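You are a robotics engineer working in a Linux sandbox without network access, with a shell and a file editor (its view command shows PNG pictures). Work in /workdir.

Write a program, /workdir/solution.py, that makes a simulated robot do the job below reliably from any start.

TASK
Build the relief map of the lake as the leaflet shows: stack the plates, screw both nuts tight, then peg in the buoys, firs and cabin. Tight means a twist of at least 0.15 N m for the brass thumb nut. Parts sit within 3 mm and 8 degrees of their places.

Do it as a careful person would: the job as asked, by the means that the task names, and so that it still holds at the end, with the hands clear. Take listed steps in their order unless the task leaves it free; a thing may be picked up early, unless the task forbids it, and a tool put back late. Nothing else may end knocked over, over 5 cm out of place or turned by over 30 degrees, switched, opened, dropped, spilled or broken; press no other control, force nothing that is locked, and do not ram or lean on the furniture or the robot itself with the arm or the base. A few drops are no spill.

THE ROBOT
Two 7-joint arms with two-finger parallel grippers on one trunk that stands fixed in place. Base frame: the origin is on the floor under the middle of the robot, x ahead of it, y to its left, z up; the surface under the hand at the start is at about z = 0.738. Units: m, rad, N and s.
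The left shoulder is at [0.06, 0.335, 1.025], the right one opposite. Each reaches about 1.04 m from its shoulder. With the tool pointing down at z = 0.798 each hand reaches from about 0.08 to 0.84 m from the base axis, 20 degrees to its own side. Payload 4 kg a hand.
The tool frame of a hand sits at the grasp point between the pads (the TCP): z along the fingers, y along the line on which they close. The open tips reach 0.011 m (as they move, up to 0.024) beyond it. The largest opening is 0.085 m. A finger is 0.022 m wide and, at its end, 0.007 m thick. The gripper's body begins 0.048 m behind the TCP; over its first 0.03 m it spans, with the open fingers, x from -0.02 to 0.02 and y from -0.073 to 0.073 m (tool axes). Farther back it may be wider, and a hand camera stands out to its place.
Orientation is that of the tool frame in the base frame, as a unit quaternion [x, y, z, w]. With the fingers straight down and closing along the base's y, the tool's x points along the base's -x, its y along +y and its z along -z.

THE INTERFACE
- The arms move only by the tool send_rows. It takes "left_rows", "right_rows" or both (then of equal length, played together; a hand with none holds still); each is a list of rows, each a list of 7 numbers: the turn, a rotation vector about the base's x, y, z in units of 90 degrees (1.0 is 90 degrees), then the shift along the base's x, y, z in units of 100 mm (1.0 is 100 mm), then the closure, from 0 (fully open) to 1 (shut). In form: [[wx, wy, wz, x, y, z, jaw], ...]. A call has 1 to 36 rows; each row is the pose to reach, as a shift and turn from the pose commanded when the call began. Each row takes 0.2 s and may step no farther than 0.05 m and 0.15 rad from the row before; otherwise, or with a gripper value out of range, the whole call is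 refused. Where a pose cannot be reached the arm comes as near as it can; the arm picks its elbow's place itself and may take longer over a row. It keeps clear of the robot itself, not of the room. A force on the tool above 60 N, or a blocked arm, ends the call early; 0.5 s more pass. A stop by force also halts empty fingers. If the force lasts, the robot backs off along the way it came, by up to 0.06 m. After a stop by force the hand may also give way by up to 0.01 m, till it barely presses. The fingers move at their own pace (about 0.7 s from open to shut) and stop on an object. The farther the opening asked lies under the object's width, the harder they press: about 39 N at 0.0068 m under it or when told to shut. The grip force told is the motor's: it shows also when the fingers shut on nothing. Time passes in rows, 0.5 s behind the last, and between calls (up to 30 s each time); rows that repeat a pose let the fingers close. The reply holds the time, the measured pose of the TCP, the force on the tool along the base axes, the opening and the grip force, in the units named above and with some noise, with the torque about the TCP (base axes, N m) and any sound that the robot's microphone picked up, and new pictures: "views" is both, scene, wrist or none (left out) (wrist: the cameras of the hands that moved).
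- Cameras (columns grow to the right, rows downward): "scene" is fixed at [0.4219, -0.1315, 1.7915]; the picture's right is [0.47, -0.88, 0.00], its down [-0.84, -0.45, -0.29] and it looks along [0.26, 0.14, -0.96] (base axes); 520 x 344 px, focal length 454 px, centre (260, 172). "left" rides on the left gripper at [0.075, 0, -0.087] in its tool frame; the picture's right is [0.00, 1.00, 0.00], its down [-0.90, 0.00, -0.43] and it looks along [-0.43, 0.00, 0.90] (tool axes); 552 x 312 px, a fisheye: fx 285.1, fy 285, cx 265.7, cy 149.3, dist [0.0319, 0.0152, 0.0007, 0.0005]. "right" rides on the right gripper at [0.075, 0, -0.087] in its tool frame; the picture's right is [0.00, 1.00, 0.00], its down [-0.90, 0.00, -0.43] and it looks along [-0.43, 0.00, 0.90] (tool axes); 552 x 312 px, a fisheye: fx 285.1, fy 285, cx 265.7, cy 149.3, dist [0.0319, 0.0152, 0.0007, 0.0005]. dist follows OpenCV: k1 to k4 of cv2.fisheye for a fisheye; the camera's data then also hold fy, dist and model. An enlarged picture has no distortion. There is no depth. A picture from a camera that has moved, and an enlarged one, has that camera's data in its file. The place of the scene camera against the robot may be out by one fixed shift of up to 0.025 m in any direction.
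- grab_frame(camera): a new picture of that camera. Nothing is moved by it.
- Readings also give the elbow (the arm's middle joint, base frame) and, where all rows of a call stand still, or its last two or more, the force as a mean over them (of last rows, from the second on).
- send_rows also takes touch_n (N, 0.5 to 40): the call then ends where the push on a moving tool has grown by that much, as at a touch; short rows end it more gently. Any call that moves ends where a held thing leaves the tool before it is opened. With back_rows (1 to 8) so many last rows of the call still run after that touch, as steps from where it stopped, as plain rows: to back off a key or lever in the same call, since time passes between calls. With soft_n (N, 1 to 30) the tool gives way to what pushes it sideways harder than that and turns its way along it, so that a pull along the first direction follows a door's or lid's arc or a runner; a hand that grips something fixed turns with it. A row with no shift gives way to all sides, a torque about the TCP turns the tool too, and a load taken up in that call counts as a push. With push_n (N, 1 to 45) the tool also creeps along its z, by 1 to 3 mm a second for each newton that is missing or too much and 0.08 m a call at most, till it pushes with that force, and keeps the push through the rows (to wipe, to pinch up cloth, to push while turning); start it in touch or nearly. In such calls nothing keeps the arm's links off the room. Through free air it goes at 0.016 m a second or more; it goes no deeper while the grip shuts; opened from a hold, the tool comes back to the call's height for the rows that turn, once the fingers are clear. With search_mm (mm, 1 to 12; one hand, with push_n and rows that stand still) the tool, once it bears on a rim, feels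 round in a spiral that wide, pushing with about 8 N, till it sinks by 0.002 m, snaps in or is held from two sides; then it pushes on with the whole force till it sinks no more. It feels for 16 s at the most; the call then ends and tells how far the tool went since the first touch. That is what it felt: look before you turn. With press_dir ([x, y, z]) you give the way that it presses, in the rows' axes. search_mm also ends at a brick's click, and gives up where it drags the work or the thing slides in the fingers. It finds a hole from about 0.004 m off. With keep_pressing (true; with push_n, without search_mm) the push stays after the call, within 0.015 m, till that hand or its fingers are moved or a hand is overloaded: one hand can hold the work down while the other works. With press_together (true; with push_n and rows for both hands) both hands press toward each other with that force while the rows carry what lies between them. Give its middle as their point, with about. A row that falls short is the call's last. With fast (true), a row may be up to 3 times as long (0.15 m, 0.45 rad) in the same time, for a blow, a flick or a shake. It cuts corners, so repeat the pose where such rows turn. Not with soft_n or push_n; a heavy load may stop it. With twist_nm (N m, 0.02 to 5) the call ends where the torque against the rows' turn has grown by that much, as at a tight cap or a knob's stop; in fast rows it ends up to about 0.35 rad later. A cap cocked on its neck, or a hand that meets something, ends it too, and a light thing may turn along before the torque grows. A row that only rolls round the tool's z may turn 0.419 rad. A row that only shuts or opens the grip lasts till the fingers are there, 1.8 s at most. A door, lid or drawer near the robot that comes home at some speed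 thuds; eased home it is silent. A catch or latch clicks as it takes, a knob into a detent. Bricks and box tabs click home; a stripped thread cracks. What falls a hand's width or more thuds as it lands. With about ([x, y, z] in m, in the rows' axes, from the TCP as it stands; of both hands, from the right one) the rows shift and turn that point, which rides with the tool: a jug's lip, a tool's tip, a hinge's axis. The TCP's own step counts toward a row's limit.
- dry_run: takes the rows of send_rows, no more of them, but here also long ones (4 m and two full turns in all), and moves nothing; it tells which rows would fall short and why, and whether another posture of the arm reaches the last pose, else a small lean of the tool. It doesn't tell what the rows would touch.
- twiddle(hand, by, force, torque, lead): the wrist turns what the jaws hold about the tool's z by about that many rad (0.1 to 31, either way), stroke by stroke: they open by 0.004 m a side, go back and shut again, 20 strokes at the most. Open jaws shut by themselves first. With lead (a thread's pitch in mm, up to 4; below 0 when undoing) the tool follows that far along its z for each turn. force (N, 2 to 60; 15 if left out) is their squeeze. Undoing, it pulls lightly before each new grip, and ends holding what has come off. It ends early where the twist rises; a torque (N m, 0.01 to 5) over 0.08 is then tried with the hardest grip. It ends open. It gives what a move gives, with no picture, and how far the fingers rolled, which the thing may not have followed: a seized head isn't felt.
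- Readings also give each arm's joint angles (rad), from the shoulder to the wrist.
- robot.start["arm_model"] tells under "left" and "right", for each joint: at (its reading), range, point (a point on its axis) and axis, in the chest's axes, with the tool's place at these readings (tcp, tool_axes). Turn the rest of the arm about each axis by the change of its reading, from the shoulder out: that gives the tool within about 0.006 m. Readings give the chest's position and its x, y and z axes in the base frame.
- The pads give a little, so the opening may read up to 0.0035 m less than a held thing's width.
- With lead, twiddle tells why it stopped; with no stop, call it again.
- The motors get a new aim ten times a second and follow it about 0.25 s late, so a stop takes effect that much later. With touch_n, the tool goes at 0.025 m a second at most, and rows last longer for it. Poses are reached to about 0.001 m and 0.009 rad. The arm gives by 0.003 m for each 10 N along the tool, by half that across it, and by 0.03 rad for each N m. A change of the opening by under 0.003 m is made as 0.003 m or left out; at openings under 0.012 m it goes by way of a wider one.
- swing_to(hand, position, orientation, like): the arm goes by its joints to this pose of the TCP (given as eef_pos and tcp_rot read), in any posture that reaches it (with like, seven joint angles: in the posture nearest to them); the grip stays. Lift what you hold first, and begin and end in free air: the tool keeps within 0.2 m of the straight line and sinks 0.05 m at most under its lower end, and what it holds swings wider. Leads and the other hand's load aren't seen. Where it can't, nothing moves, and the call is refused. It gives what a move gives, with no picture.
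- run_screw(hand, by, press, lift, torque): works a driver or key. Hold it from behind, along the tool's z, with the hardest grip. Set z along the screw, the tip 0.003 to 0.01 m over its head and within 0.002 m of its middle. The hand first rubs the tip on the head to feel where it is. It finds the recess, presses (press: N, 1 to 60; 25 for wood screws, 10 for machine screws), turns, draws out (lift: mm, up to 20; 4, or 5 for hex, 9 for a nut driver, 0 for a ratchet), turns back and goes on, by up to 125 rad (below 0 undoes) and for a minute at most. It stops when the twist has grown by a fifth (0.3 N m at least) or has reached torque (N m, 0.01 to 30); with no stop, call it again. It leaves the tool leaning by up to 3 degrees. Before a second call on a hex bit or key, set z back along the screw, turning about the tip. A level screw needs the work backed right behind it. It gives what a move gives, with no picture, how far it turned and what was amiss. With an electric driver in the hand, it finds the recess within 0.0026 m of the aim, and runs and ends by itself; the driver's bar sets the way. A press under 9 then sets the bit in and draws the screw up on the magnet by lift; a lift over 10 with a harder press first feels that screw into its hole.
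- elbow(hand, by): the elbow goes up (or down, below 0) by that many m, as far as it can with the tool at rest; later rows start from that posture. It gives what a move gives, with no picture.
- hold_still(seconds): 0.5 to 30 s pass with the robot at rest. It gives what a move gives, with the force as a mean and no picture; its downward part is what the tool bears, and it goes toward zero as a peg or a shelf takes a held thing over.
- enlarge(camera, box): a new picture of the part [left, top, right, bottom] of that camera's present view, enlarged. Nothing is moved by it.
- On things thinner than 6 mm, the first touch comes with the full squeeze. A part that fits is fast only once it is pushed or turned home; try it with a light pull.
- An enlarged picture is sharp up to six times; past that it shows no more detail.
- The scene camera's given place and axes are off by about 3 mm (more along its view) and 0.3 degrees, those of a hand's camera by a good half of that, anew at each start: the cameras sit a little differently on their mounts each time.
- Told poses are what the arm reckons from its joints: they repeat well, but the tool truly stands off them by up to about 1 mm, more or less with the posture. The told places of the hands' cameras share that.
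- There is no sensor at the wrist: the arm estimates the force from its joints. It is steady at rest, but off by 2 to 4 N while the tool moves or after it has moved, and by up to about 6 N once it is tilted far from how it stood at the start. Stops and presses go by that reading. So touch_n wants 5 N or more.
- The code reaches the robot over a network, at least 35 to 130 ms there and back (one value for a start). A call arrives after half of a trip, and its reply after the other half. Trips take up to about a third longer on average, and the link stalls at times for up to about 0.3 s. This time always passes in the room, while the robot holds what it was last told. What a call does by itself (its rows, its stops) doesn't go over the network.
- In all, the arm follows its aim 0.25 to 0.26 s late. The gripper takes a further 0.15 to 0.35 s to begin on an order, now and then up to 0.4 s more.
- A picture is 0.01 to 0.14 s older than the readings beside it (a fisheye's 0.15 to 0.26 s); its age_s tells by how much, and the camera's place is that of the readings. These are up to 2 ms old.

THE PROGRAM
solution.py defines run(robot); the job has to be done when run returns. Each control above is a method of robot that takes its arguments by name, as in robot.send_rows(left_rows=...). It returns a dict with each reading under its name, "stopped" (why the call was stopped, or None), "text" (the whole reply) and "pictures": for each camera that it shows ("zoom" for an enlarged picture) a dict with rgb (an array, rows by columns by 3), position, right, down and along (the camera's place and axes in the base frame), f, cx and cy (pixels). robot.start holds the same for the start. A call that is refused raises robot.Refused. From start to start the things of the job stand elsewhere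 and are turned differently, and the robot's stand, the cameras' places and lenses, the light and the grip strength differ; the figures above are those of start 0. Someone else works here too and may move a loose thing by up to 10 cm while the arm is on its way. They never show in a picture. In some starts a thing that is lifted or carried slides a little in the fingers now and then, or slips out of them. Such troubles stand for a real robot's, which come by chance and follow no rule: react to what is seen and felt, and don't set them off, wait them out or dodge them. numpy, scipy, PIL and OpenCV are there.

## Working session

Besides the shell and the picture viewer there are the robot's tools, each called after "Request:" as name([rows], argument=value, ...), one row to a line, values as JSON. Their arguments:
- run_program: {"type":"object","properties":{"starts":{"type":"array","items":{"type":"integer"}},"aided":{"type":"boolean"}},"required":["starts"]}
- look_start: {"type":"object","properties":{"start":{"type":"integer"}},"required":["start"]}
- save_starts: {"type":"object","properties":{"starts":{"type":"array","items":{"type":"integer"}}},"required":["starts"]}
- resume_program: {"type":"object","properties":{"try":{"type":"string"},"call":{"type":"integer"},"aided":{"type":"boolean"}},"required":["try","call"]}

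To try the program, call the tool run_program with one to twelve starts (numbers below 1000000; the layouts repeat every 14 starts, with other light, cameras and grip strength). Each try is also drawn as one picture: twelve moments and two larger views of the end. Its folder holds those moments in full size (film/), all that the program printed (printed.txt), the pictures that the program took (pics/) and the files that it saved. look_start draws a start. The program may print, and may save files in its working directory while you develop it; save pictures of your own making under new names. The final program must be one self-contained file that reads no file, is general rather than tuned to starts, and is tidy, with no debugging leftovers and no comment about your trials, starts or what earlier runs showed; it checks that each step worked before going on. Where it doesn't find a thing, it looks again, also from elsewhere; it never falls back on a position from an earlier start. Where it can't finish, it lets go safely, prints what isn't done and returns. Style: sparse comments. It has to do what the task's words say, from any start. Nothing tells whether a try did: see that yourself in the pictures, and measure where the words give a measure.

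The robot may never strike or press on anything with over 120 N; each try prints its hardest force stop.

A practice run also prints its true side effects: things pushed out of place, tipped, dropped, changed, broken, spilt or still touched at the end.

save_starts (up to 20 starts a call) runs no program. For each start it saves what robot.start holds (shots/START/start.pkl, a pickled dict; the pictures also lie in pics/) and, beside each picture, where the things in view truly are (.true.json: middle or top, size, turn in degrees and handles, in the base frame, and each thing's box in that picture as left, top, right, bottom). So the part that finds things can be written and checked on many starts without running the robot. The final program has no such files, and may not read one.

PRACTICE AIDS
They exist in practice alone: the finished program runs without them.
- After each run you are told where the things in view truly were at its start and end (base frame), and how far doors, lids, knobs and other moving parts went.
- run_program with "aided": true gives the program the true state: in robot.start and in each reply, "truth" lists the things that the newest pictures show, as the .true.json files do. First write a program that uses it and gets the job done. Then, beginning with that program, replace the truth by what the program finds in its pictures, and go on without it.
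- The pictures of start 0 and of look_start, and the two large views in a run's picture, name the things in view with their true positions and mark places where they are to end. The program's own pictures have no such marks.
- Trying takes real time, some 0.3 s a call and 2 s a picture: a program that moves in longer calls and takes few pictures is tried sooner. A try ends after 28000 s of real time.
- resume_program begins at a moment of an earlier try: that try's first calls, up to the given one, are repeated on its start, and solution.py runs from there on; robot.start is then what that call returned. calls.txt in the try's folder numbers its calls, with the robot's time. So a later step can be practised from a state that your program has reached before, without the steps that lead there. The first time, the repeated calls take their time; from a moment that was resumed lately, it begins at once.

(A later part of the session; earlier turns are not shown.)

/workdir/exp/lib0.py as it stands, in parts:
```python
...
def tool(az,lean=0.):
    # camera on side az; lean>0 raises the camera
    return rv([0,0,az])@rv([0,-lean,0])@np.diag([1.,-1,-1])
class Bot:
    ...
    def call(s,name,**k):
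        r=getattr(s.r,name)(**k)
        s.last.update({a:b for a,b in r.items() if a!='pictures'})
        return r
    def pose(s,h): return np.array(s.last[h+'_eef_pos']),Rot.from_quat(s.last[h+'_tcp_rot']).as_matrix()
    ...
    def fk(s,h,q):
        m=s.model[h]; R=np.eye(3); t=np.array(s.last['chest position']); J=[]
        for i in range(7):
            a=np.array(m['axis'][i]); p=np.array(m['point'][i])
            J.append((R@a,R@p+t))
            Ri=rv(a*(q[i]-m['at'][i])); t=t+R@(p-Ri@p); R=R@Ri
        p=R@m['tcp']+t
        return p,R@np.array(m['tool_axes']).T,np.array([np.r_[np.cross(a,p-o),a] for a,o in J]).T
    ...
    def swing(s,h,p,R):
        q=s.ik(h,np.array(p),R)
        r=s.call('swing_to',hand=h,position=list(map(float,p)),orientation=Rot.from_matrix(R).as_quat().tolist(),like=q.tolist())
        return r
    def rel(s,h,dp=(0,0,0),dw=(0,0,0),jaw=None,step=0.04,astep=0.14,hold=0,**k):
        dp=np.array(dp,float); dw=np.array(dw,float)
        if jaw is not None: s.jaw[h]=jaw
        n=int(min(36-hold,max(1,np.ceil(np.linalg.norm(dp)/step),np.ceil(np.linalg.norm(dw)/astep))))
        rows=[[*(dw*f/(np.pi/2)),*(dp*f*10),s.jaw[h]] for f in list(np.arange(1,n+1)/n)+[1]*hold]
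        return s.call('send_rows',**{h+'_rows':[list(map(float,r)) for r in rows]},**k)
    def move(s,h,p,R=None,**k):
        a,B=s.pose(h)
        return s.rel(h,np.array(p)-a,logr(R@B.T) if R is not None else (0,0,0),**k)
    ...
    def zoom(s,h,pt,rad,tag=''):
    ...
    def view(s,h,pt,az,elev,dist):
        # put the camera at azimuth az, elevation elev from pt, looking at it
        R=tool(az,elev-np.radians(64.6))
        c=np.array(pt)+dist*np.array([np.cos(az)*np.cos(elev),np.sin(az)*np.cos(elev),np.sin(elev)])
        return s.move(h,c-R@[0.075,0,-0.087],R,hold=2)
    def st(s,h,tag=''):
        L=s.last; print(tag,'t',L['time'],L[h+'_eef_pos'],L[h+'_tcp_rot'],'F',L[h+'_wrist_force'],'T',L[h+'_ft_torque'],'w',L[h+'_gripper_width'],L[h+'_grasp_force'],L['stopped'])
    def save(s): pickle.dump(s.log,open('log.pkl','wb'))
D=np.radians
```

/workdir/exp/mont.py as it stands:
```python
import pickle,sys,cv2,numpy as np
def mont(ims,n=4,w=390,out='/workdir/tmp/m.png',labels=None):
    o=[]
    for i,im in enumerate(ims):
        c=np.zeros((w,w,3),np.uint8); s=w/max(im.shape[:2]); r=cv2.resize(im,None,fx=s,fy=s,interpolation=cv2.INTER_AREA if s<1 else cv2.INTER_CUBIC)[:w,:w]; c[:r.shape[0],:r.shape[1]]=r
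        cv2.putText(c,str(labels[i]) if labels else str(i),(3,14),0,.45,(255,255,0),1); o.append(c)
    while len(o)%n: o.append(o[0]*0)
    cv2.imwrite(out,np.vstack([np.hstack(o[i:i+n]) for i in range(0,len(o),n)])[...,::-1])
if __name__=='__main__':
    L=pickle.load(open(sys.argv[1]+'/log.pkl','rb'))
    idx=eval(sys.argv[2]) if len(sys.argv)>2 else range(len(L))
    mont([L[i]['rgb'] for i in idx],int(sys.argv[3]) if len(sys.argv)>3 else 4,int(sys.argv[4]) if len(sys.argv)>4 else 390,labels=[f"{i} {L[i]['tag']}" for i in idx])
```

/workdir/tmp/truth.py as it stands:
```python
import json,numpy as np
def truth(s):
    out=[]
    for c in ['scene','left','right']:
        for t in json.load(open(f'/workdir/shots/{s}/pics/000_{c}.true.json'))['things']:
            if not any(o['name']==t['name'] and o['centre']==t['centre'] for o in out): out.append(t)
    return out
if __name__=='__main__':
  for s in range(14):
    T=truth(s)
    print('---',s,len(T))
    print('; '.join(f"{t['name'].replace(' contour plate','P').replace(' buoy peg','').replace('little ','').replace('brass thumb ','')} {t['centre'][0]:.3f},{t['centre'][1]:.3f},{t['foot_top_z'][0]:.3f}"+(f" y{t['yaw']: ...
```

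View /workdir/tmp/m.png

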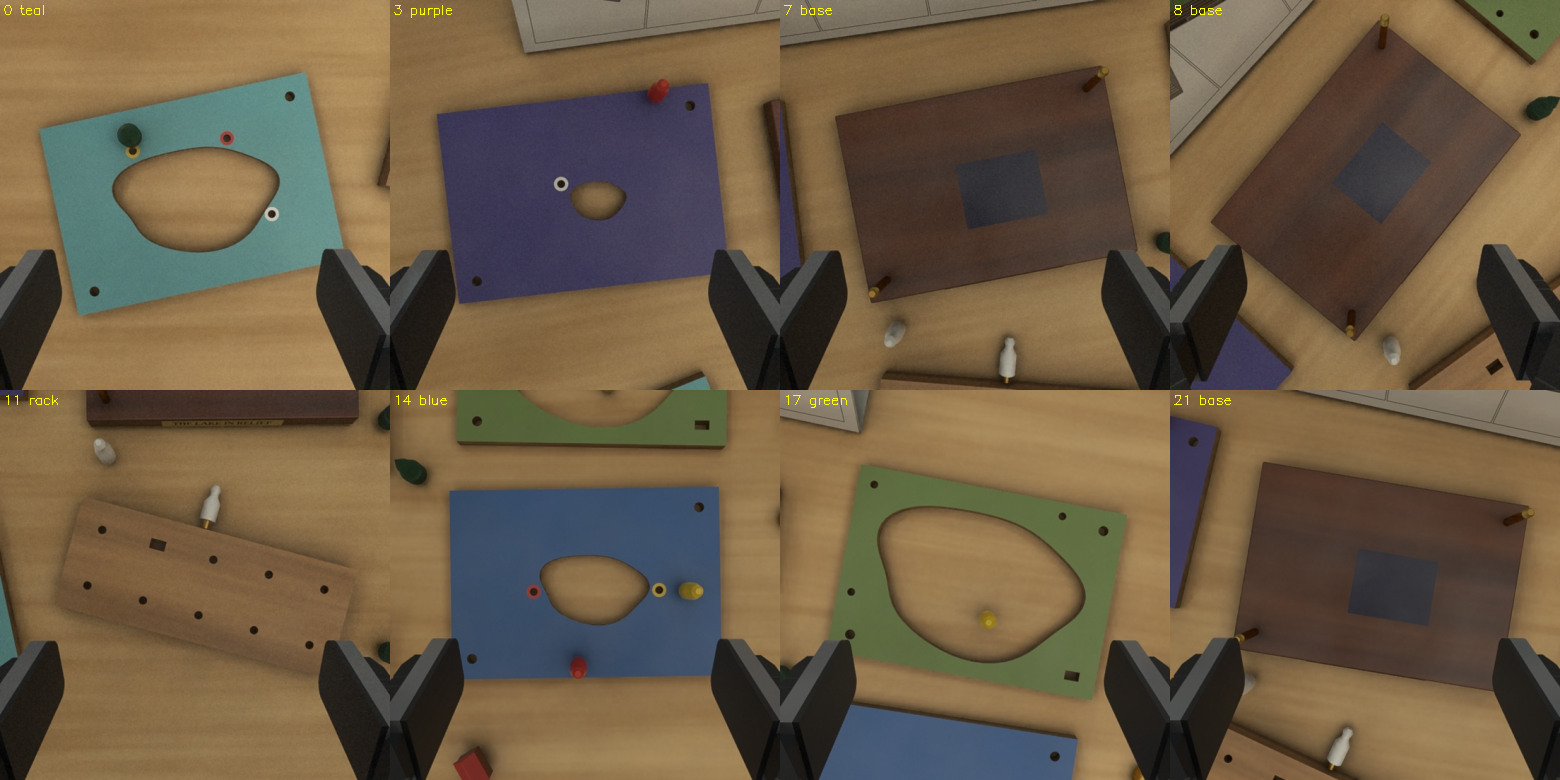

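```bash
cd /workdir; cat > exp/e2.py <<'E'
def run(robot):
    b=Bot(robot); t0=time.time()
    try:
        b.move('left',[0.62,0.05,0.98],tool(D(180),D(-25)),hold=2)
        b.zoom('left',[0.95,0.05,0.88],0.25,'leaflet')
        for y in (0.2,0.1,0,-0.1): b.zoom('left',[0.91,y,0.81],0.06,'leaflet')
        for h,sg in (('left',1),('right',-1)):
            r=b.swing(h,[0.4,sg*0.45,1.0],tool(0))
        h='right'
        for nm,pt,azs in (('cabin',[0.459,-0.152,0.751],(-150,-105,-60,120)),('fir',[0.499,-0.107,0.757],(120,30)),('red',[0.534,-0.228,0.763],(-90,)),('yellow',[0.587,-0.306,0.763],(-90,-130)),('nut',[0.642,-0.39,0.744],(-90,))):
            for az in azs:
                for el,d in ((30,0.2),(60,0.19)):
                    p,R=b.pose(h); b.move(h,[p[0],p[1],0.92],tool(np.arctan2(R[1,0],R[0,0]))); b.move(h,[pt[0],pt[1],0.92],tool(0)); b.move(h,[pt[0],pt[1],0.92],tool(D(az)))
                    b.view(h,pt,D(az),D(el),d); b.zoom(h,pt,0.025,nm)
        b.move(h,[0.65,-0.2,0.95],tool(0))
        for az,el in ((-90,40),(-130,40),(0,85)):
            pt=[0.79,-0.052,0.785]
            b.view(h,pt,D(az),D(el),0.2); b.zoom(h,pt,0.03,'post')
        b.move(h,[0.5,-0.2,0.95],tool(0))
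        b.move(h,[0.45,-0.12,0.95],tool(0))
        pt=np.array([0.45,-0.12,1.0])
        b.move('left',[0.45,0.3,1.0],tool(D(90)))
        b.view('left',pt,D(90),D(0),0.33)
        b.zoom('left',pt+[0,0,.05],0.15,'hand'); b.zoom('left',pt+[0,0,.15],0.3,'hand')
        b.move(h,[0.45,-0.12,0.95],tool(D(90)),hold=2); b.zoom('left',pt+[0,0,.05],0.15,'hand')
        b.move(h,[0.45,-0.12,1.0],tool(D(0)),hold=2); b.move(h,[0.45,-0.12,1.0],tool(D(-90)),hold=2); b.zoom('left',pt+[0,0,.1],0.15,'hand')
        for j in (0,0.2,0.4,0.6,0.75,0.85,1):
            b.rel(h,jaw=j,hold=3); b.st(h,j); b.zoom('left',pt+[0,0,0.03],0.08,'jaw%.2f'%j); b.zoom(h,pt,0.06,'own%.2f'%j)
        b.move(h,[0.45,-0.12,1.0],tool(D(0)),hold=2); b.zoom('left',pt+[0,0,0.0],0.05,'side')
        print(time.time()-t0)
    finally: b.save()
E
cat exp/lib0.py exp/e2.py > solution.py
```

```text
(no output)
```

Request:
run_program(starts=[0], aided=true)

```text
start 0: the program ran to its end; ended at 250 s after 149 calls; force stops 0; side effects: none; picture: runs/005_start0/film.png
truly, at the start (base frame, m): purple contour plate middle [0.766, 0.263, 0.741], turned -93.0 degrees; blue contour plate middle [0.593, -0.233, 0.741], turned -89.0 degrees; teal contour plate middle [0.529, 0.28, 0.741], turned -78.0 degrees; green contour plate middle [0.766, -0.238, 0.741], turned -91.0 degrees; red buoy peg middle [0.827, 0.2, 0.763], turned 18.0 degrees; red buoy peg middle [0.534, -0.228, 0.763], turned 159.0 degrees; yellow buoy peg middle [0.741, -0.25, 0.755], turned -12.0 degrees; yellow buoy peg middle [0.587, -0.306, 0.763], turned 55.0 degrees; white buoy peg middle [0.646, 0.104, 0.755], turned 138.0 degrees; white buoy peg middle [0.608, 0.026, 0.743], turned -106.0 degrees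; little fir middle [0.57, 0.324, 0.765], turned -88.0 degrees; little fir middle [0.499, -0.107, 0.757], turned -160.0 degrees; little fir middle [0.674, -0.106, 0.757], turned -1.0 degrees; little cabin middle [0.459, -0.152, 0.751], turned 30.0 degrees; brass thumb nut middle [0.712, -0.397, 0.744], turned -166.0 degrees; brass thumb nut middle [0.642, -0.39, 0.744], turned 160.0 degrees
truly, at the end (base frame, m): purple contour plate middle [0.766, 0.263, 0.741], turned -93.0 degrees; blue contour plate middle [0.593, -0.233, 0.741], turned -89.0 degrees; teal contour plate middle [0.529, 0.28, 0.741], turned -78.0 degrees; green contour plate middle [0.766, -0.238, 0.741], turned -91.0 degrees; red buoy peg middle [0.827, 0.2, 0.763], turned 18.0 degrees; red buoy peg middle [0.534, -0.228, 0.763], turned 159.0 degrees; yellow buoy peg middle [0.741, -0.25, 0.755], turned -12.0 degrees; yellow buoy peg middle [0.587, -0.306, 0.763], turned 55.0 degrees; white buoy peg middle [0.646, 0.104, 0.755], turned 138.0 degrees; white buoy peg middle [0.608, 0.026, 0.743], turned -106.0 degrees; little fir middle [0.57, 0.324, 0.765], turned -88.0 degrees; little fir middle [0.499, -0.107, 0.757], turned -160.0 degrees; little fir middle [0.674, -0.106, 0.757], turned -1.0 degrees; little cabin middle [0.459, -0.152, 0.751], turned 30.0 degrees; brass thumb nut middle [0.712, -0.397, 0.744], turned -166.0 degrees; brass thumb nut middle [0.642, -0.39, 0.744], turned 160.0 degrees
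not a number from 0 to 312
refused hand [138.9162384764511, 64.3598476784847, 394.6170907171131, 320.0606999191467] 320.0606999191467 is not a number from 0 to 312
refused hand [31.731065254737615, 36.10657308477133, 502.50735272700547, 506.8828605570392] 506.8828605570392 is not a number from 0 to 312
refused hand [138.80155520463433, 64.59061476680758, 394.489918763356, 320.2789783255293] 320.2789783255293 is not a number from 0 to 312
refused hand [143.2319943498983, 109.68698606637975, 390.67770183128755, 357.132693547769] 357.132693547769 is not a number from 0 to 312
0 t 234.4 [0.4496, -0.1202, 1.0001] [0.709, -0.705, 0.002, -0.001] F [0.9, -0.4, -0.3] T [0.12, 0.02, -0.06] w 0.0853 0.1 None
refused own0.00 [116.09750811118221, 77.5967961507032, 413.28878280016846, 374.78807083968945] 374.78807083968945 is not a number from 0 to 312
0.2 t 236.4 [0.4496, -0.1202, 1.0001] [0.709, -0.705, 0.002, -0.001] F [0.8, -0.5, -0.5] T [0.12, 0.03, -0.05] w 0.0685 0.1 None
refused own0.20 [116.09750811118221, 77.5967961507032, 413.28878280016846, 374.78807083968945] 374.78807083968945 is not a number from 0 to 312
0.4 t 238.4 [0.4496, -0.1202, 1.0001] [0.709, -0.705, 0.002, -0.001] F [0.9, -0.4, -0.4] T [0.12, 0.01, -0.04] w 0.0512 0.0 None
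refused own0.40 [116.09750811118221, 77.5967961507032, 413.28878280016846, 374.78807083968945] 374.78807083968945 is not a number from 0 to 312
0.6 t 240.3 [0.4496, -0.1202, 1.0001] [0.709, -0.705, 0.002, -0.001] F [0.8, -0.3, -0.5] T [0.1, 0.01, -0.04] w 0.034 0.0 None
refused own0.60 [116.09750811118221, 77.5967961507032, 413.28878280016846, 374.78807083968945] 374.78807083968945 is not a number from 0 to 312
0.75 t 242.3 [0.4496, -0.1202, 1.0001] [0.709, -0.705, 0.002, -0.001] F [0.9, -0.3, -0.6] T [0.1, 0.0, -0.02] w 0.0212 0.1 None
refused own0.75 [116.09750811118221, 77.5967961507032, 413.28878280016846, 374.78807083968945] 374.78807083968945 is not a number from 0 to 312
0.85 t 244.3 [0.4496, -0.1202, 1.0001] [0.709, -0.705, 0.002, -0.001] F [0.7, -0.2, -0.3] T [0.09, -0.02, -0.05] w 0.0132 0.0 None
refused own0.85 [116.09750811118221, 77.5967961507032, 413.28878280016846, 374.78807083968945] 374.78807083968945 is not a number from 0 to 312
1 t 246.5 [0.4496, -0.1202, 1.0001] [0.709, -0.705, 0.002, -0.001] F [0.8, -0.3, -0.4] T [0.1, 0.0, -0.04] w 0.0 29.8 None
refused own1.00 [116.09750811118221, 77.5967961507032, 413.28878280016846, 374.78807083968945] 374.78807083968945 is not a number from 0 to 312
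160.9417634010315
```

```bash
cd /workdir; head -3 runs/005_start0/printed.txt; python3 -c "
import pickle
L=pickle.load(open('runs/005_start0/log.pkl','rb'))
print([(i,P['tag']) for i,P in enumerate(L)])
seen={}
for P in L:
    for t in P['truth'] or []:
        if not any(k in t['name'] for k in ['contour','buoy','little','nut']): seen[t['name']]=t
print(seen)"; python3 exp/mont.py runs/005_start0 "range(0,20)" 5 312
```

```text
refused leaflet [109.8607534186456, 99.40214306654636, 420.5971181233658, 410.1385077712665] 410.1385077712665 is not a number from 0 to 312
refused hand [138.9162384764511, 64.3598476784847, 394.6170907171131, 320.0606999191467] 320.0606999191467 is not a number from 0 to 312
refused hand [31.731065254737615, 36.10657308477133, 502.50735272700547, 506.8828605570392] 506.8828605570392 is not a number from 0 to 312
[(0, 'leaflet'), (1, 'leaflet'), (2, 'leaflet'), (3, 'leaflet'), (4, 'cabin'), (5, 'cabin'), (6, 'cabin'), (7, 'cabin'), (8, 'cabin'), (9, 'cabin'), (10, 'cabin'), (11, 'cabin'), (12, 'fir'), (13, 'fir'), (14, 'fir'), (15, 'fir'), (16, 'red'), (17, 'red'), (18, 'yellow'), (19, 'yellow'), (20, 'yellow'), (21, 'yellow'), (22, 'nut'), (23, 'nut'), (24, 'post'), (25, 'post'), (26, 'post'), (27, 'jaw0.00'), (28, 'jaw0.20'), (29, 'jaw0.40'), (30, 'jaw0.60'), (31, 'jaw0.75'), (32, 'jaw0.85'), (33, 'jaw1.00'), (34, 'side')]
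{}
```

View /workdir/tmp/m.png

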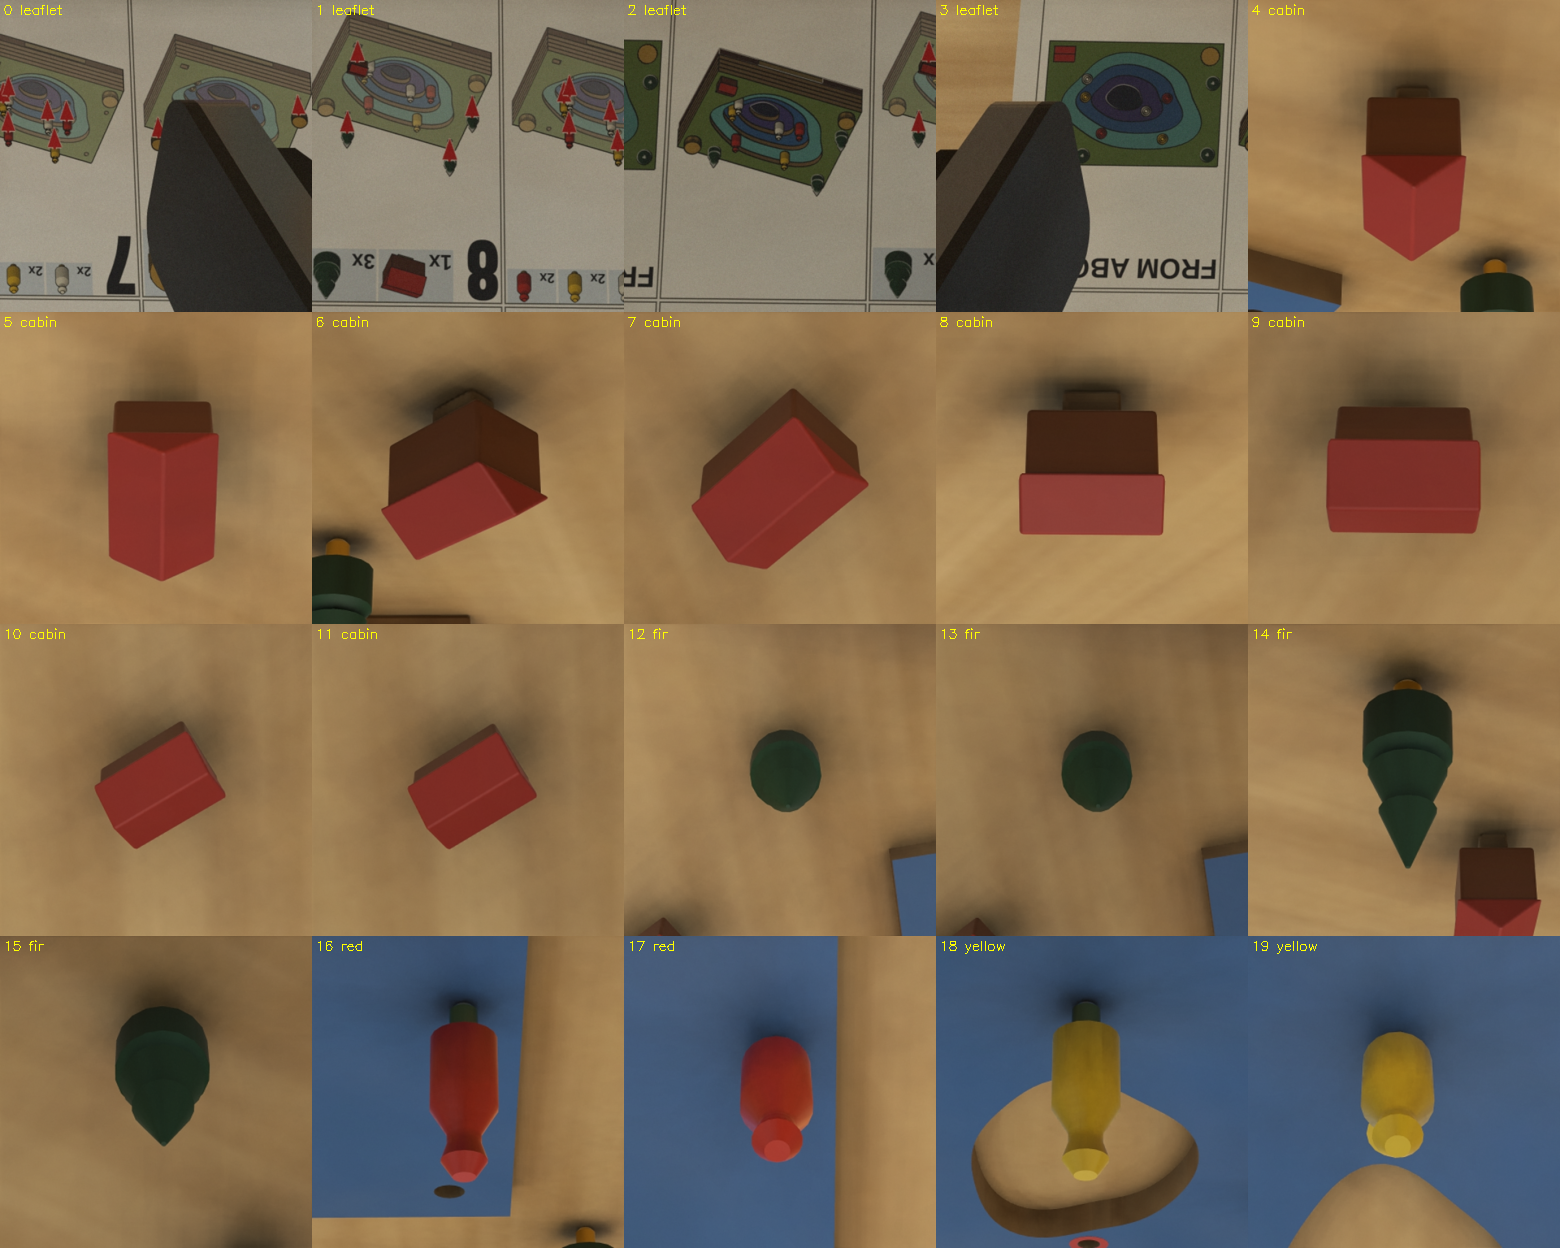

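```bash
cd /workdir; python3 exp/mont.py runs/005_start0 "[22,24,25,26,27,30,33,34]" 4 390
```

```text
(no output)
```

View /workdir/tmp/m.png

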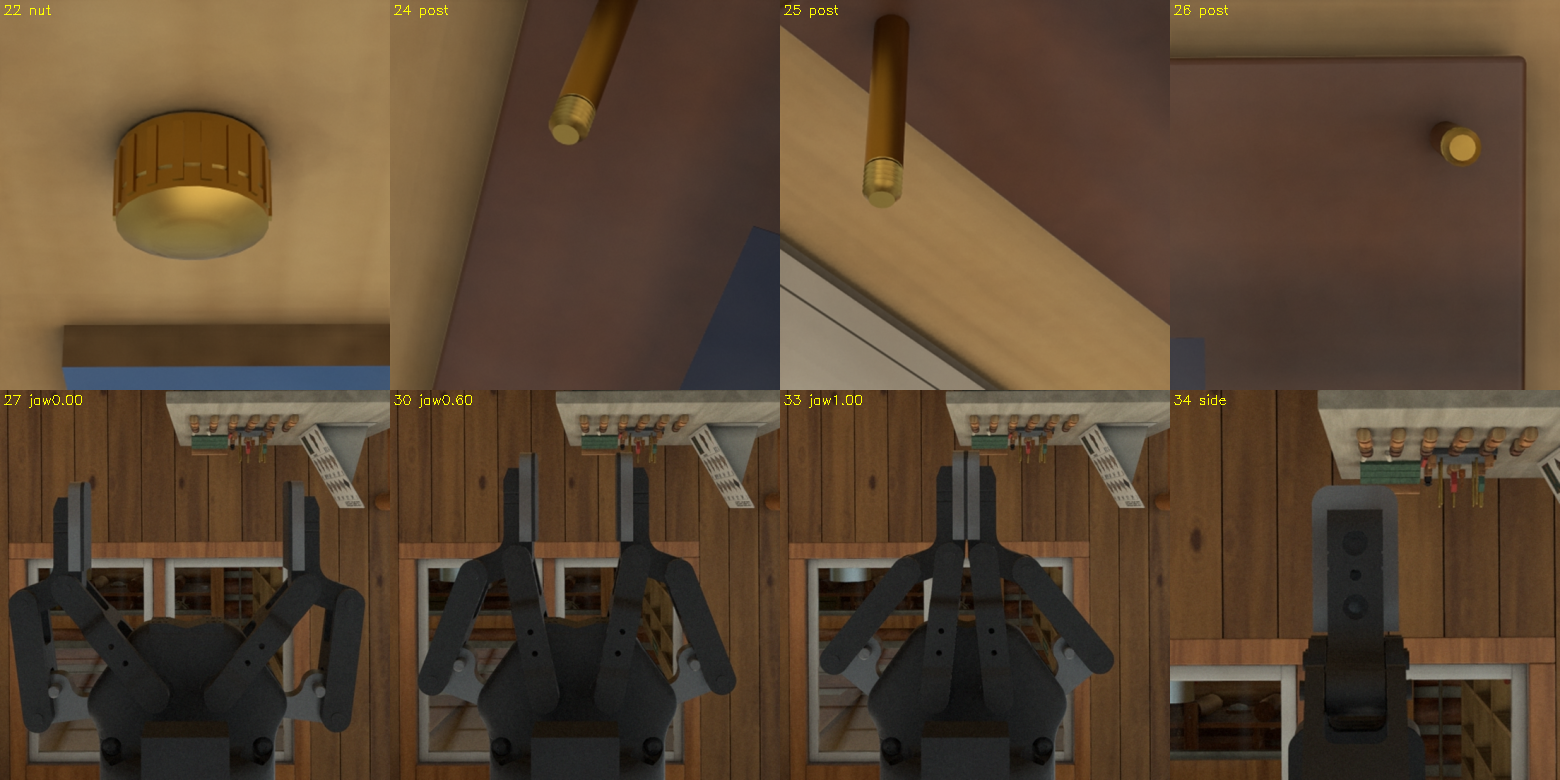

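```bash
cd /workdir; cat > exp/geo.py <<'E'
import pickle,cv2,numpy as np,sys
sys.path.insert(0,'exp')
from mont import mont
from scipy.optimize import least_squares
from scipy.ndimage import map_coordinates,gaussian_filter1d
L=pickle.load(open('runs/004_start0/log.pkl','rb'))
def proj(P,X):
    d=X-P['position']; z=d@P['along']
    return np.stack([P['cx']-.5+P['f']*(d@P['right'])/z,P['cy']-.5+P['f']*(d@P['down'])/z],-1)
def rz(a): return np.array([[np.cos(a),-np.sin(a),0],[np.sin(a),np.cos(a),0],[0,0,1]])
def samp(P,pose,xy):
    X=np.concatenate([xy/1000,np.zeros(xy.shape[:-1]+(1,))],-1)@rz(pose[3]).T+pose[:3]
    uv=proj(P,X).astype('f4')
    return cv2.remap(P['rgb'].astype('f4'),uv[...,0],uv[...,1],cv2.INTER_CUBIC)
T={'teal':(0.529,0.28,0.7455,-78),'purple':(0.766,0.263,0.7455,-93),'blue':(0.593,-0.233,0.7455,-89),'green':(0.766,-0.238,0.7455,-91),'base':(0.737,0.031,0.7535,-91),'rack':(0.55,0.04,0.7515,-104)}
def feat(nm,c):
    if nm in('base',): return -c.sum(-1)
    if nm=='rack': return (c[...,0]-c[...,1])/c.sum(-1)
    return (c[...,1]-c[...,0]) if nm=='green' else c[...,2]-c[...,0]
def edge(nm,P,pose,pts,nrm,w,fn=None):
    t=np.linspace(-w,w,81); c=samp(P,pose,pts[:,None]+t[None,:,None]*nrm[:,None]); f=fn(c) if fn else feat(nm,c)
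    g=-gaussian_filter1d(f,0.3/(t[1]-t[0]),axis=1,order=1); i=g.argmax(1)
    return t[i],g.max(1)
if __name__=='__main__':
  ims=[];poses=[]
  for k,P in enumerate(L):
    nm=P['tag']; pose=np.array(T[nm]); pose[3]=np.radians(pose[3]); a,b=(104,41) if nm=='rack' else (100,70)
    s=np.linspace(-.93,.93,40); o=np.ones(40)
    pts=np.concatenate([np.c_[s*a,o*b],np.c_[s*a,-o*b],np.c_[o*a,s*b],np.c_[-o*a,s*b]]); nrm=np.repeat([[0,1],[0,-1],[1,0],[-1,0]],40,0)*1.
    for w in (7,3,2,1.5):
        d,g=edge(nm,P,pose,pts,nrm,w)
        A=np.c_[nrm,pts[:,0]*nrm[:,1]-pts[:,1]*nrm[:,0],abs(nrm)]
        x=least_squares(lambda x:A@x-d,np.zeros(5),loss='cauchy',f_scale=w/10).x
        pose[:3]+=rz(pose[3])@[x[0]/1000,x[1]/1000,0]; pose[3]+=x[2]
    print(k,nm,np.round(pose[:3]*1000,2),round(np.degrees(pose[3]),2),np.round(x[3:],2))
    poses.append(pose)
    g=np.stack(np.meshgrid(np.arange(-110,110,.25),np.arange(80,-80,-.25)),-1)
    if k in(0,3,7,11,14,19):
        im=samp(P,pose,g).clip(0,255).astype('u1')
        for x in range(-100,101,20): cv2.line(im,((x+110)*4,0),((x+110)*4,640),(255,255,255),1); cv2.putText(im,str(x),((x+110)*4,12),0,.5,(0,0,0))
        for y in range(-60,61,20): cv2.line(im,(0,(80-y)*4),(880,(80-y)*4),(255,255,255),1); cv2.putText(im,str(y),(0,(80-y)*4),0,.5,(0,0,0))
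        ims.append(im)
  cv2.imwrite('tmp/m.png',cv2.resize(np.vstack([np.hstack(ims[i:i+2]) for i in (0,2,4)])[...,::-1],None,fx=.7,fy=.7,interpolation=cv2.INTER_AREA))
  pickle.dump(poses,open('tmp/poses.pkl','wb'))
E
python3 exp/geo.py
```

```text
0 teal [527.83 281.04 745.5 ] -77.8 [0.49 0.38]
1 teal [528.82 281.11 745.5 ] -77.8 [0.64 0.46]
2 teal [527.68 280.61 745.5 ] -77.86 [0.65 0.61]
3 purple [765.22 263.54 745.5 ] -93.02 [0.64 0.47]
4 purple [765.98 263.72 745.5 ] -93.01 [0.5  0.36]
5 purple [764.96 263.5  745.5 ] -93.11 [0.54 0.44]
6 purple [765.93 263.8  745.5 ] -92.98 [0.45 0.35]
7 base [739.66  29.8  753.5 ] -89.33 [-0.11 -0.49]
8 base [740.2   29.76 753.5 ] -89.3 [ 0.26 -0.64]
9 base [739.95  27.75 753.5 ] -89.38 [ 0.04 -0.55]
10 base [738.66  28.62 753.5 ] -89.27 [-0.04 -0.82]
11 rack [549.43  38.63 751.5 ] -105.09 [0.34 0.39]
12 rack [550.88  41.22 751.5 ] -105.01 [-0.17  0.63]
13 rack [549.09  36.63 751.5 ] -105.26 [-0.13  0.85]
14 blue [ 593.73 -233.48  745.5 ] -89.05 [-0.84 -0.6 ]
15 blue [ 593.99 -233.34  745.5 ] -89.19 [-0.85 -0.59]
16 blue [ 593.31 -233.35  745.5 ] -89.07 [-0.88 -0.6 ]
17 green [ 767.56 -238.84  745.5 ] -90.94 [-0.75 -0.53]
18 green [ 767.57 -238.78  745.5 ] -90.99 [-0.89 -0.69]
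19 green [ 767.03 -238.9   745.5 ] -90.92 [-0.82 -0.55]
20 green [ 767.67 -238.03  745.5 ] -90.84 [-0.88 -0.75]
21 base [741.5   28.73 753.5 ] -89.46 [-0.04 -1.12]
22 base [740.67  27.32 753.5 ] -89.52 [-0.2  -0.59]
23 base [741.23  29.2  753.5 ] -89.45 [-0.64 -1.17]
24 base [740.13  27.3  753.5 ] -89.02 [-0.12 -0.26]
```

View /workdir/tmp/m.png

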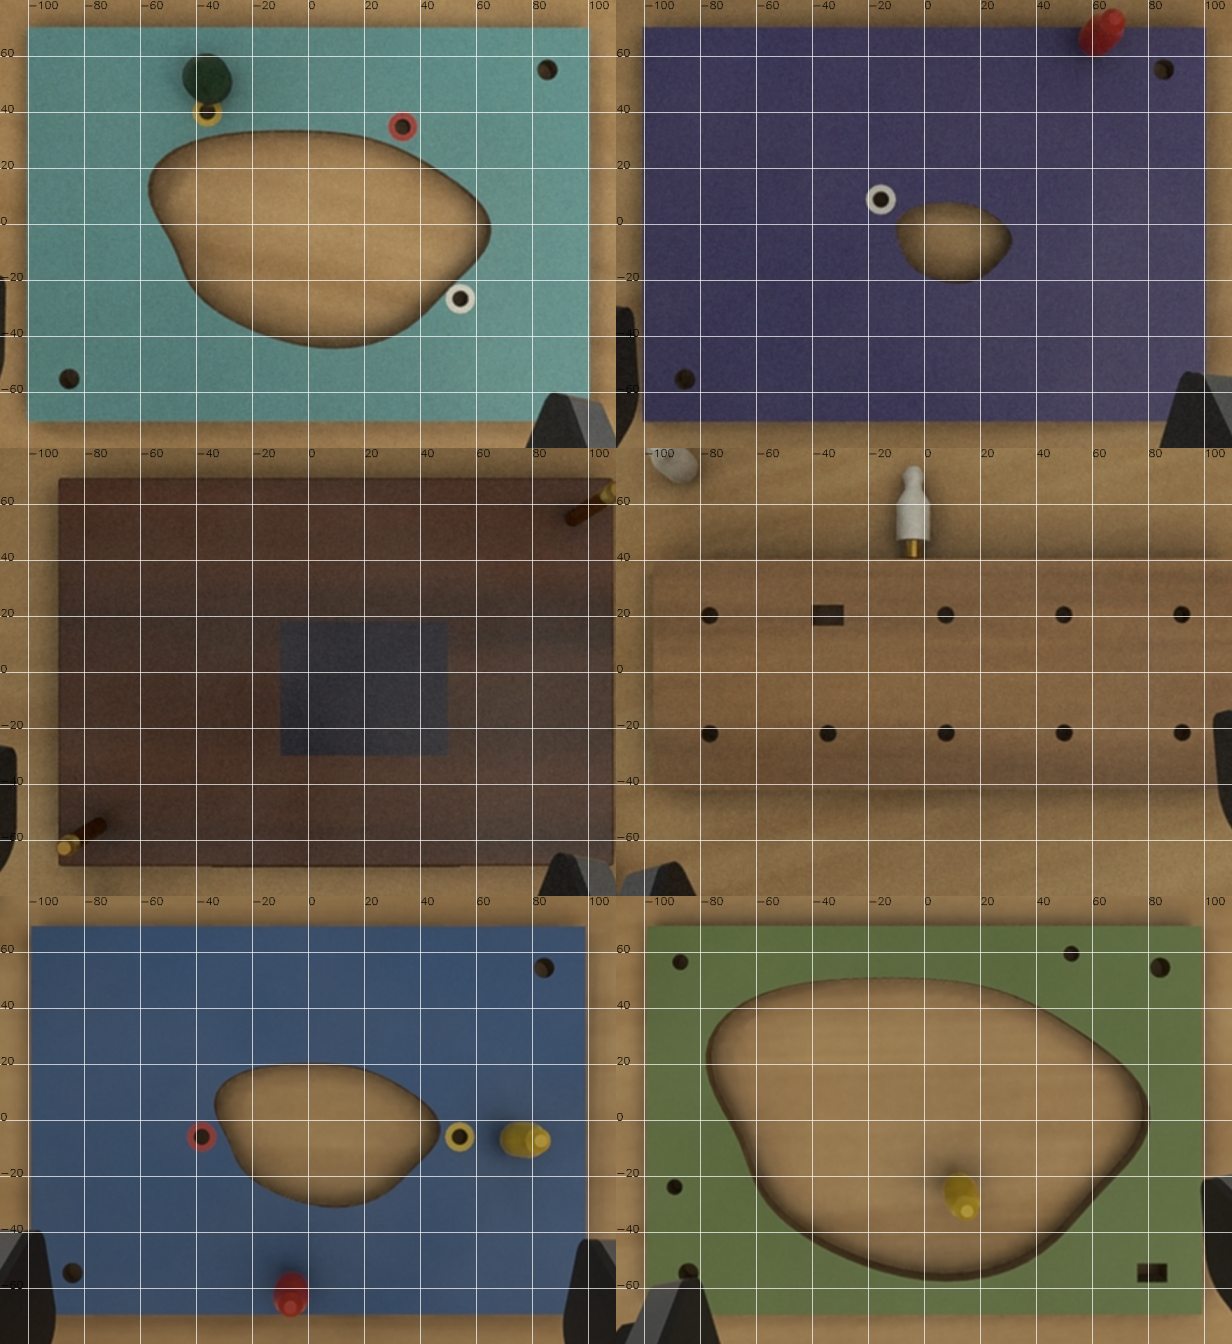

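```bash
cd /workdir; sed -i "s/'base':(0.737,0.031,0.7535,-91),'rack':(0.55,0.04,0.7515,-104)/'base':(0.740,0.019,0.7535,-89.3),'rack':(0.547,0.031,0.7515,-105)/" exp/geo.py; cat > exp/geo2.py <<'E'
from geo import *
H={'teal':[(-36,40,3),(33.5,34.5,3),(54,-26.5,3)],'purple':[(-15.5,9,3)],'blue':[(-38.5,-6,3),(54.5,-6,3)],'green':[(-88,57,3),(53,60,3),(-90,-24,3)],'base':[],'rack':[(x,y,3) for x in(-84,-42,0,42,84) for y in(-21,21) if (x,y)!=(-42,21)]}
R0={'purple':(8,28),'blue':(18,50),'teal':(32,75),'green':(45,98)}
res={}
for k,P in enumerate(L):
    nm=P['tag']; pose=np.array(T[nm]); pose[3]=np.radians(pose[3]); a,b=(104,41) if nm=='rack' else (100,70)
    s=np.linspace(-.93,.93,40); o=np.ones(40)
    pts=np.concatenate([np.c_[s*a,o*b],np.c_[s*a,-o*b],np.c_[o*a,s*b],np.c_[-o*a,s*b]]); nrm=np.repeat([[0,1],[0,-1],[1,0],[-1,0]],40,0)*1.
    for w in (7,3,2,1.5,1,1):
        d,g=edge(nm,P,pose,pts,nrm,w)
        A=np.c_[nrm,pts[:,0]*nrm[:,1]-pts[:,1]*nrm[:,0],(pts*nrm).sum(1)]
        x=least_squares(lambda x:A@x-d,np.zeros(4),loss='cauchy',f_scale=w/10).x
        pose[:3]+=rz(pose[3])@[x[0]/1000,x[1]/1000,0]; pose[3]+=x[2]
        pose[:3]=P['position']+(pose[:3]-P['position'])/(1+x[3])
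    print(k,nm,np.round(pose[:3]*1000,2),round(np.degrees(pose[3]),2))
    th=np.arange(48)*np.pi/24; u=np.c_[np.cos(th),np.sin(th)]
    hs=[]
    for x,y,r in H[nm]+([(85,55,3.5),(-85,-55,3.5)] if nm in R0 else []):
        c=np.array([x,y,r],float)
        for it in range(3):
            d,g=edge(nm,P,pose,c[:2]+c[2]*u,u,1.2,lambda c:-c.sum(-1))
            c+=least_squares(lambda x:np.c_[u,np.ones(48)]@x-d,np.zeros(3),loss='cauchy',f_scale=.1).x
        hs.append(c)
    res.setdefault(nm+'H',[]).append(hs)
    if nm in R0:
        lo,hi=R0[nm]; t=np.arange(lo,hi,.1); f=feat(nm,samp(P,pose,np.array([10,-6])+t[None,:,None]*u[:,None]))
        ref=np.median(feat(nm,samp(P,pose,(pts*.97)[None])))
        f=gaussian_filter1d(f,3,axis=1); r=t[(f>(ref-25)/2+ (5 if nm=='green' else 0)).argmax(1)]
        d,g=edge(nm,P,pose,np.array([10,-6])+r[:,None]*u,-u,.8,lambda c:c[...,1] if nm=='green' else c[...,2]-.4*c[...,0])
        res.setdefault(nm+'R',[]).append(r-d)
    for n2,c in (('green',(82,-55,5.5,3.5)),('rack',(-42,21,5.5,3.5)),('base',(10,-6,30,24))):
      if nm==n2:
        c=np.array(c,float)
        for it in range(3):
            pp=pts/[a,b]*c[2:]+c[:2]; d,g=edge(nm,P,pose,pp,nrm,1.2,(lambda c:-c.sum(-1)) if nm!='base' else (lambda c:c[...,2]-c[...,0]))
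            c+=least_squares(lambda x:np.c_[nrm,abs(nrm)]@x-d,np.zeros(4),loss='cauchy',f_scale=.1).x
        res.setdefault(nm+'S',[]).append(c)
np.set_printoptions(linewidth=200,suppress=True)
for k,v in res.items():
    if np.size(v): print(k,np.round(np.median(v,0),2 if k[-1]!='R' else 1).tolist(),np.round(np.median(np.std(v,0)),2))
pickle.dump(res,open('tmp/geo.pkl','wb'))
for nm in R0:
    r=np.median(res[nm+'R'],0); F=np.fft.rfft(r)/24; print(nm,np.round(F[:10],2))
E
python3 exp/geo2.py
```

```text
0 teal [527.82 281.03 746.85] -77.8
1 teal [529.09 280.8  747.09] -77.81
2 teal [528.35 280.85 747.2 ] -77.88
3 purple [765.22 263.53 747.28] -93.01
4 purple [765.94 263.76 746.75] -93.01
5 purple [765.22 263.51 746.9 ] -93.12
6 purple [765.54 263.91 746.63] -92.99
7 base [739.91  19.84 751.34] -89.3
8 base [740.46  19.45 751.09] -89.28
9 base [739.75  19.51 751.42] -89.36
10 base [739.82  19.58 750.67] -89.25
11 rack [547.01  30.81 755.86] -104.94
12 rack [548.72  30.41 754.24] -104.95
13 rack [548.38  31.12 754.97] -105.02
14 blue [ 593.74 -233.51  743.04] -89.05
15 blue [ 593.63 -233.81  743.34] -89.19
16 blue [ 592.48 -233.06  743.24] -89.08
17 green [ 767.57 -238.85  743.4 ] -90.94
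18 green [ 767.64 -238.73  742.96] -91.0
19 green [ 766.68 -238.99  743.39] -90.93
20 green [ 768.55 -237.8   742.99] -90.87
21 base [741.79  19.21 748.2 ] -89.44
22 base [741.67  18.57 747.58] -89.52
23 base [740.54  18.03 747.99] -89.42
24 base [742.28  19.6  747.03] -89.37
tealH [[-35.94, 40.0, 2.84], [33.54, 34.62, 2.78], [54.03, -26.51, 2.82], [84.95, 54.9, 3.61], [-84.91, -55.03, 3.59]] 0.03
tealR [54.3, 55.1, 52.9, 49.5, 46.1, 43.6, 41.7, 40.4, 39.5, 38.9, 38.5, 38.4, 38.8, 39.6, 40.9, 42.8, 45.7, 49.5, 54.4, 60.1, 65.9, 69.8, 69.3, 64.6, 59.2, 56.4, 54.9, 52.5, 49.6, 46.8, 44.2, 42.3, 40.7, 39.6, 38.8, 38.4, 38.3, 38.3, 38.6, 38.9, 39.3, 39.8, 40.4, 41.0, 41.9, 54.1, 46.7, 50.8] 0.04
purpleH [[-15.4, 8.8, 2.83], [84.98, 54.94, 3.62], [-84.92, -55.01, 3.62]] 0.03
purpleR [21.2, 20.9, 19.9, 18.6, 17.6, 16.6, 15.8, 15.2, 14.7, 14.3, 14.1, 13.9, 13.9, 14.0, 14.4, 14.9, 15.7, 16.5, 17.7, 19.0, 20.1, 20.8, 20.9, 20.2, 19.3, 18.5, 18.2, 17.7, 17.2, 16.7, 16.0, 15.6, 15.2, 15.0, 14.9, 14.9, 15.0, 15.2, 15.4, 15.7, 16.1, 16.4, 16.8, 17.2, 17.7, 18.5, 19.5, 20.6] 0.07
baseS [10.15, -5.93, 30.18, 24.14] 0.05
rackH [[-83.62, -21.42, 2.97], [-83.57, 20.33, 3.0], [-41.9, -21.43, 2.96], [-0.14, -21.47, 2.98], [-0.14, 20.27, 2.98], [41.63, -21.49, 2.96], [41.59, 20.24, 2.98], [83.3, -21.49, 2.96], [83.23, 20.21, 2.94]] 0.15
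rackS [-41.91, 20.29, 5.65, 3.67] 0.07
blueH [[-38.43, -5.97, 2.83], [54.56, -5.98, 2.84], [84.96, 54.93, 3.63], [-85.0, -55.02, 3.63]] 0.04
blueR [37.2, 37.6, 36.2, 33.9, 31.7, 30.0, 28.8, 27.8, 27.1, 26.6, 26.3, 26.2, 26.5, 26.9, 27.8, 29.0, 30.9, 33.3, 36.3, 39.9, 43.4, 45.7, 45.5, 42.9, 39.8, 37.9, 36.8, 35.2, 33.2, 31.2, 29.5, 28.2, 27.1, 26.4, 25.9, 25.6, 25.6, 25.6, 25.8, 26.1, 26.5, 27.0, 27.5, 28.1, 28.9, 30.2, 32.2, 34.9] 0.07
greenH [[-87.9, 57.01, 2.83], [52.98, 60.0, 2.82], [-90.0, -23.94, 2.82], [84.91, 55.0, 3.62], [-85.0, -54.99, 3.64]] 0.04
greenR [69.7, 71.9, 70.6, 67.1, 63.5, 60.4, 58.3, 56.9, 56.1, 55.6, 55.5, 55.7, 56.3, 57.5, 59.4, 62.2, 66.2, 71.5, 78.1, 85.4, 91.6, 94.4, 91.6, 84.3, 77.7, 74.6, 72.5, 69.7, 66.1, 62.6, 59.5, 57.1, 55.2, 53.9, 52.9, 52.3, 52.0, 51.9, 52.1, 52.3, 52.5, 52.9, 53.1, 53.5, 54.6, 56.5, 60.1, 65.0] 0.04
greenS [82.07, -54.94, 5.4, 3.41] 0.03
purple [33.92+0.j   -0.03+0.08j  2.84+0.69j  0.23-0.64j  0.37+0.21j  0.39-0.26j  0.05+0.05j  0.21-0.08j  0.01+0.02j  0.09-0.02j]
blue [63.04+0.j   -3.27-1.88j  6.38+1.48j -0.01-2.1j   0.88+0.55j  0.89-0.9j  -0.05+0.04j  0.6 -0.3j  -0.13-0.06j  0.29-0.08j]
teal [93.83+0.j   -5.31-2.38j  9.77+2.68j  0.07-3.04j  1.31+1.42j  1.31-1.16j -0.47+0.44j  0.62-0.34j -0.7 -0.09j  0.11-0.28j]
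green [127.08+0.j    -8.4 -5.68j  10.57+3.33j   0.24-5.06j   0.93+1.05j   2.11-1.93j  -0.54-0.16j   1.22-0.44j  -0.43-0.28j   0.52-0.04j]
```

```bash
cd /workdir
cat > exp/e3.py <<'E'
def zoomn(b,h,x0,x1,yc,tag):
    def dist(x,y):
        r=np.hypot(x,y); th=np.arctan(r); k=285*th*(1+.0319*th**2+.0152*th**4)/r
        return 265.7+k*x,149.3+k*y
    (u0,v0),(u1,v1)=dist(x0,yc),dist(x1,yc); v=np.clip((v0+v1)/2,5,307)
    box=[float(x) for x in (max(u0,0),v-4,min(u1,552),v+4)]
    r=b.call('enlarge',camera=h,box=box)
    P=r['pictures']['zoom']; P['tag']=tag; P['cam']=h; P['box']=box; P['last']={k:v for k,v in b.last.items() if k not in('pictures','text','arm_model')}; P['truth']=r.get('truth')
    b.log.append(P)
def run(robot):
    b=Bot(robot); t0=time.time()
    try:
        for h,sg in (('left',1),('right',-1)):
            b.swing(h,[0.40,sg*0.33,1.07],tool(0,D(10)))
        for h,sg in (('left',1),('right',-1)):
            for x in (0.40,0.70):
                b.move(h,[x,sg*0.31+0.02,1.07],tool(0,D(10)),hold=1)
                zoomn(b,h,-0.8,0.06,-0.3,'survey'); zoomn(b,h,-0.06,0.8,-0.3,'survey')
            b.move(h,[0.36,sg*0.3,0.86],tool(0,D(10)),hold=1)
            zoomn(b,h,-0.65,0.65,0.3,'open')
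            zoomn(b,h,-0.6,-0.2,0.25,'openl'); zoomn(b,h,0.2,0.6,0.25,'openr')
            b.rel(h,jaw=0.82,hold=3); zoomn(b,h,-0.25,0.25,0.25,'near')
            b.rel(h,jaw=0.4,hold=3); zoomn(b,h,-0.45,0.45,0.25,'mid')
        if abs(robot.start['left_eef_pos'][0]-0.4429)<.002:
            h='right'
            b.move(h,[0.45,-0.12,0.95],tool(0))
            pt=np.array([0.45,-0.12,1.1])
            b.move('left',[0.45,0.3,1.1],tool(D(90)))
            b.view('left',pt,D(90),D(0),0.4)
            zoomn(b,'left',-.6,.6,0.1,'hand');zoomn(b,'left',-.3,.3,-0.15,'hand')
            b.move(h,[0.45,-0.12,0.95],tool(D(90)),hold=2); zoomn(b,'left',-.6,.6,0.1,'hand');zoomn(b,'left',-.3,.3,-0.15,'hand')
        print(time.time()-t0)
    finally: b.save()
E
cat exp/lib0.py exp/e3.py > solution.py
```

```text
(no output)
```

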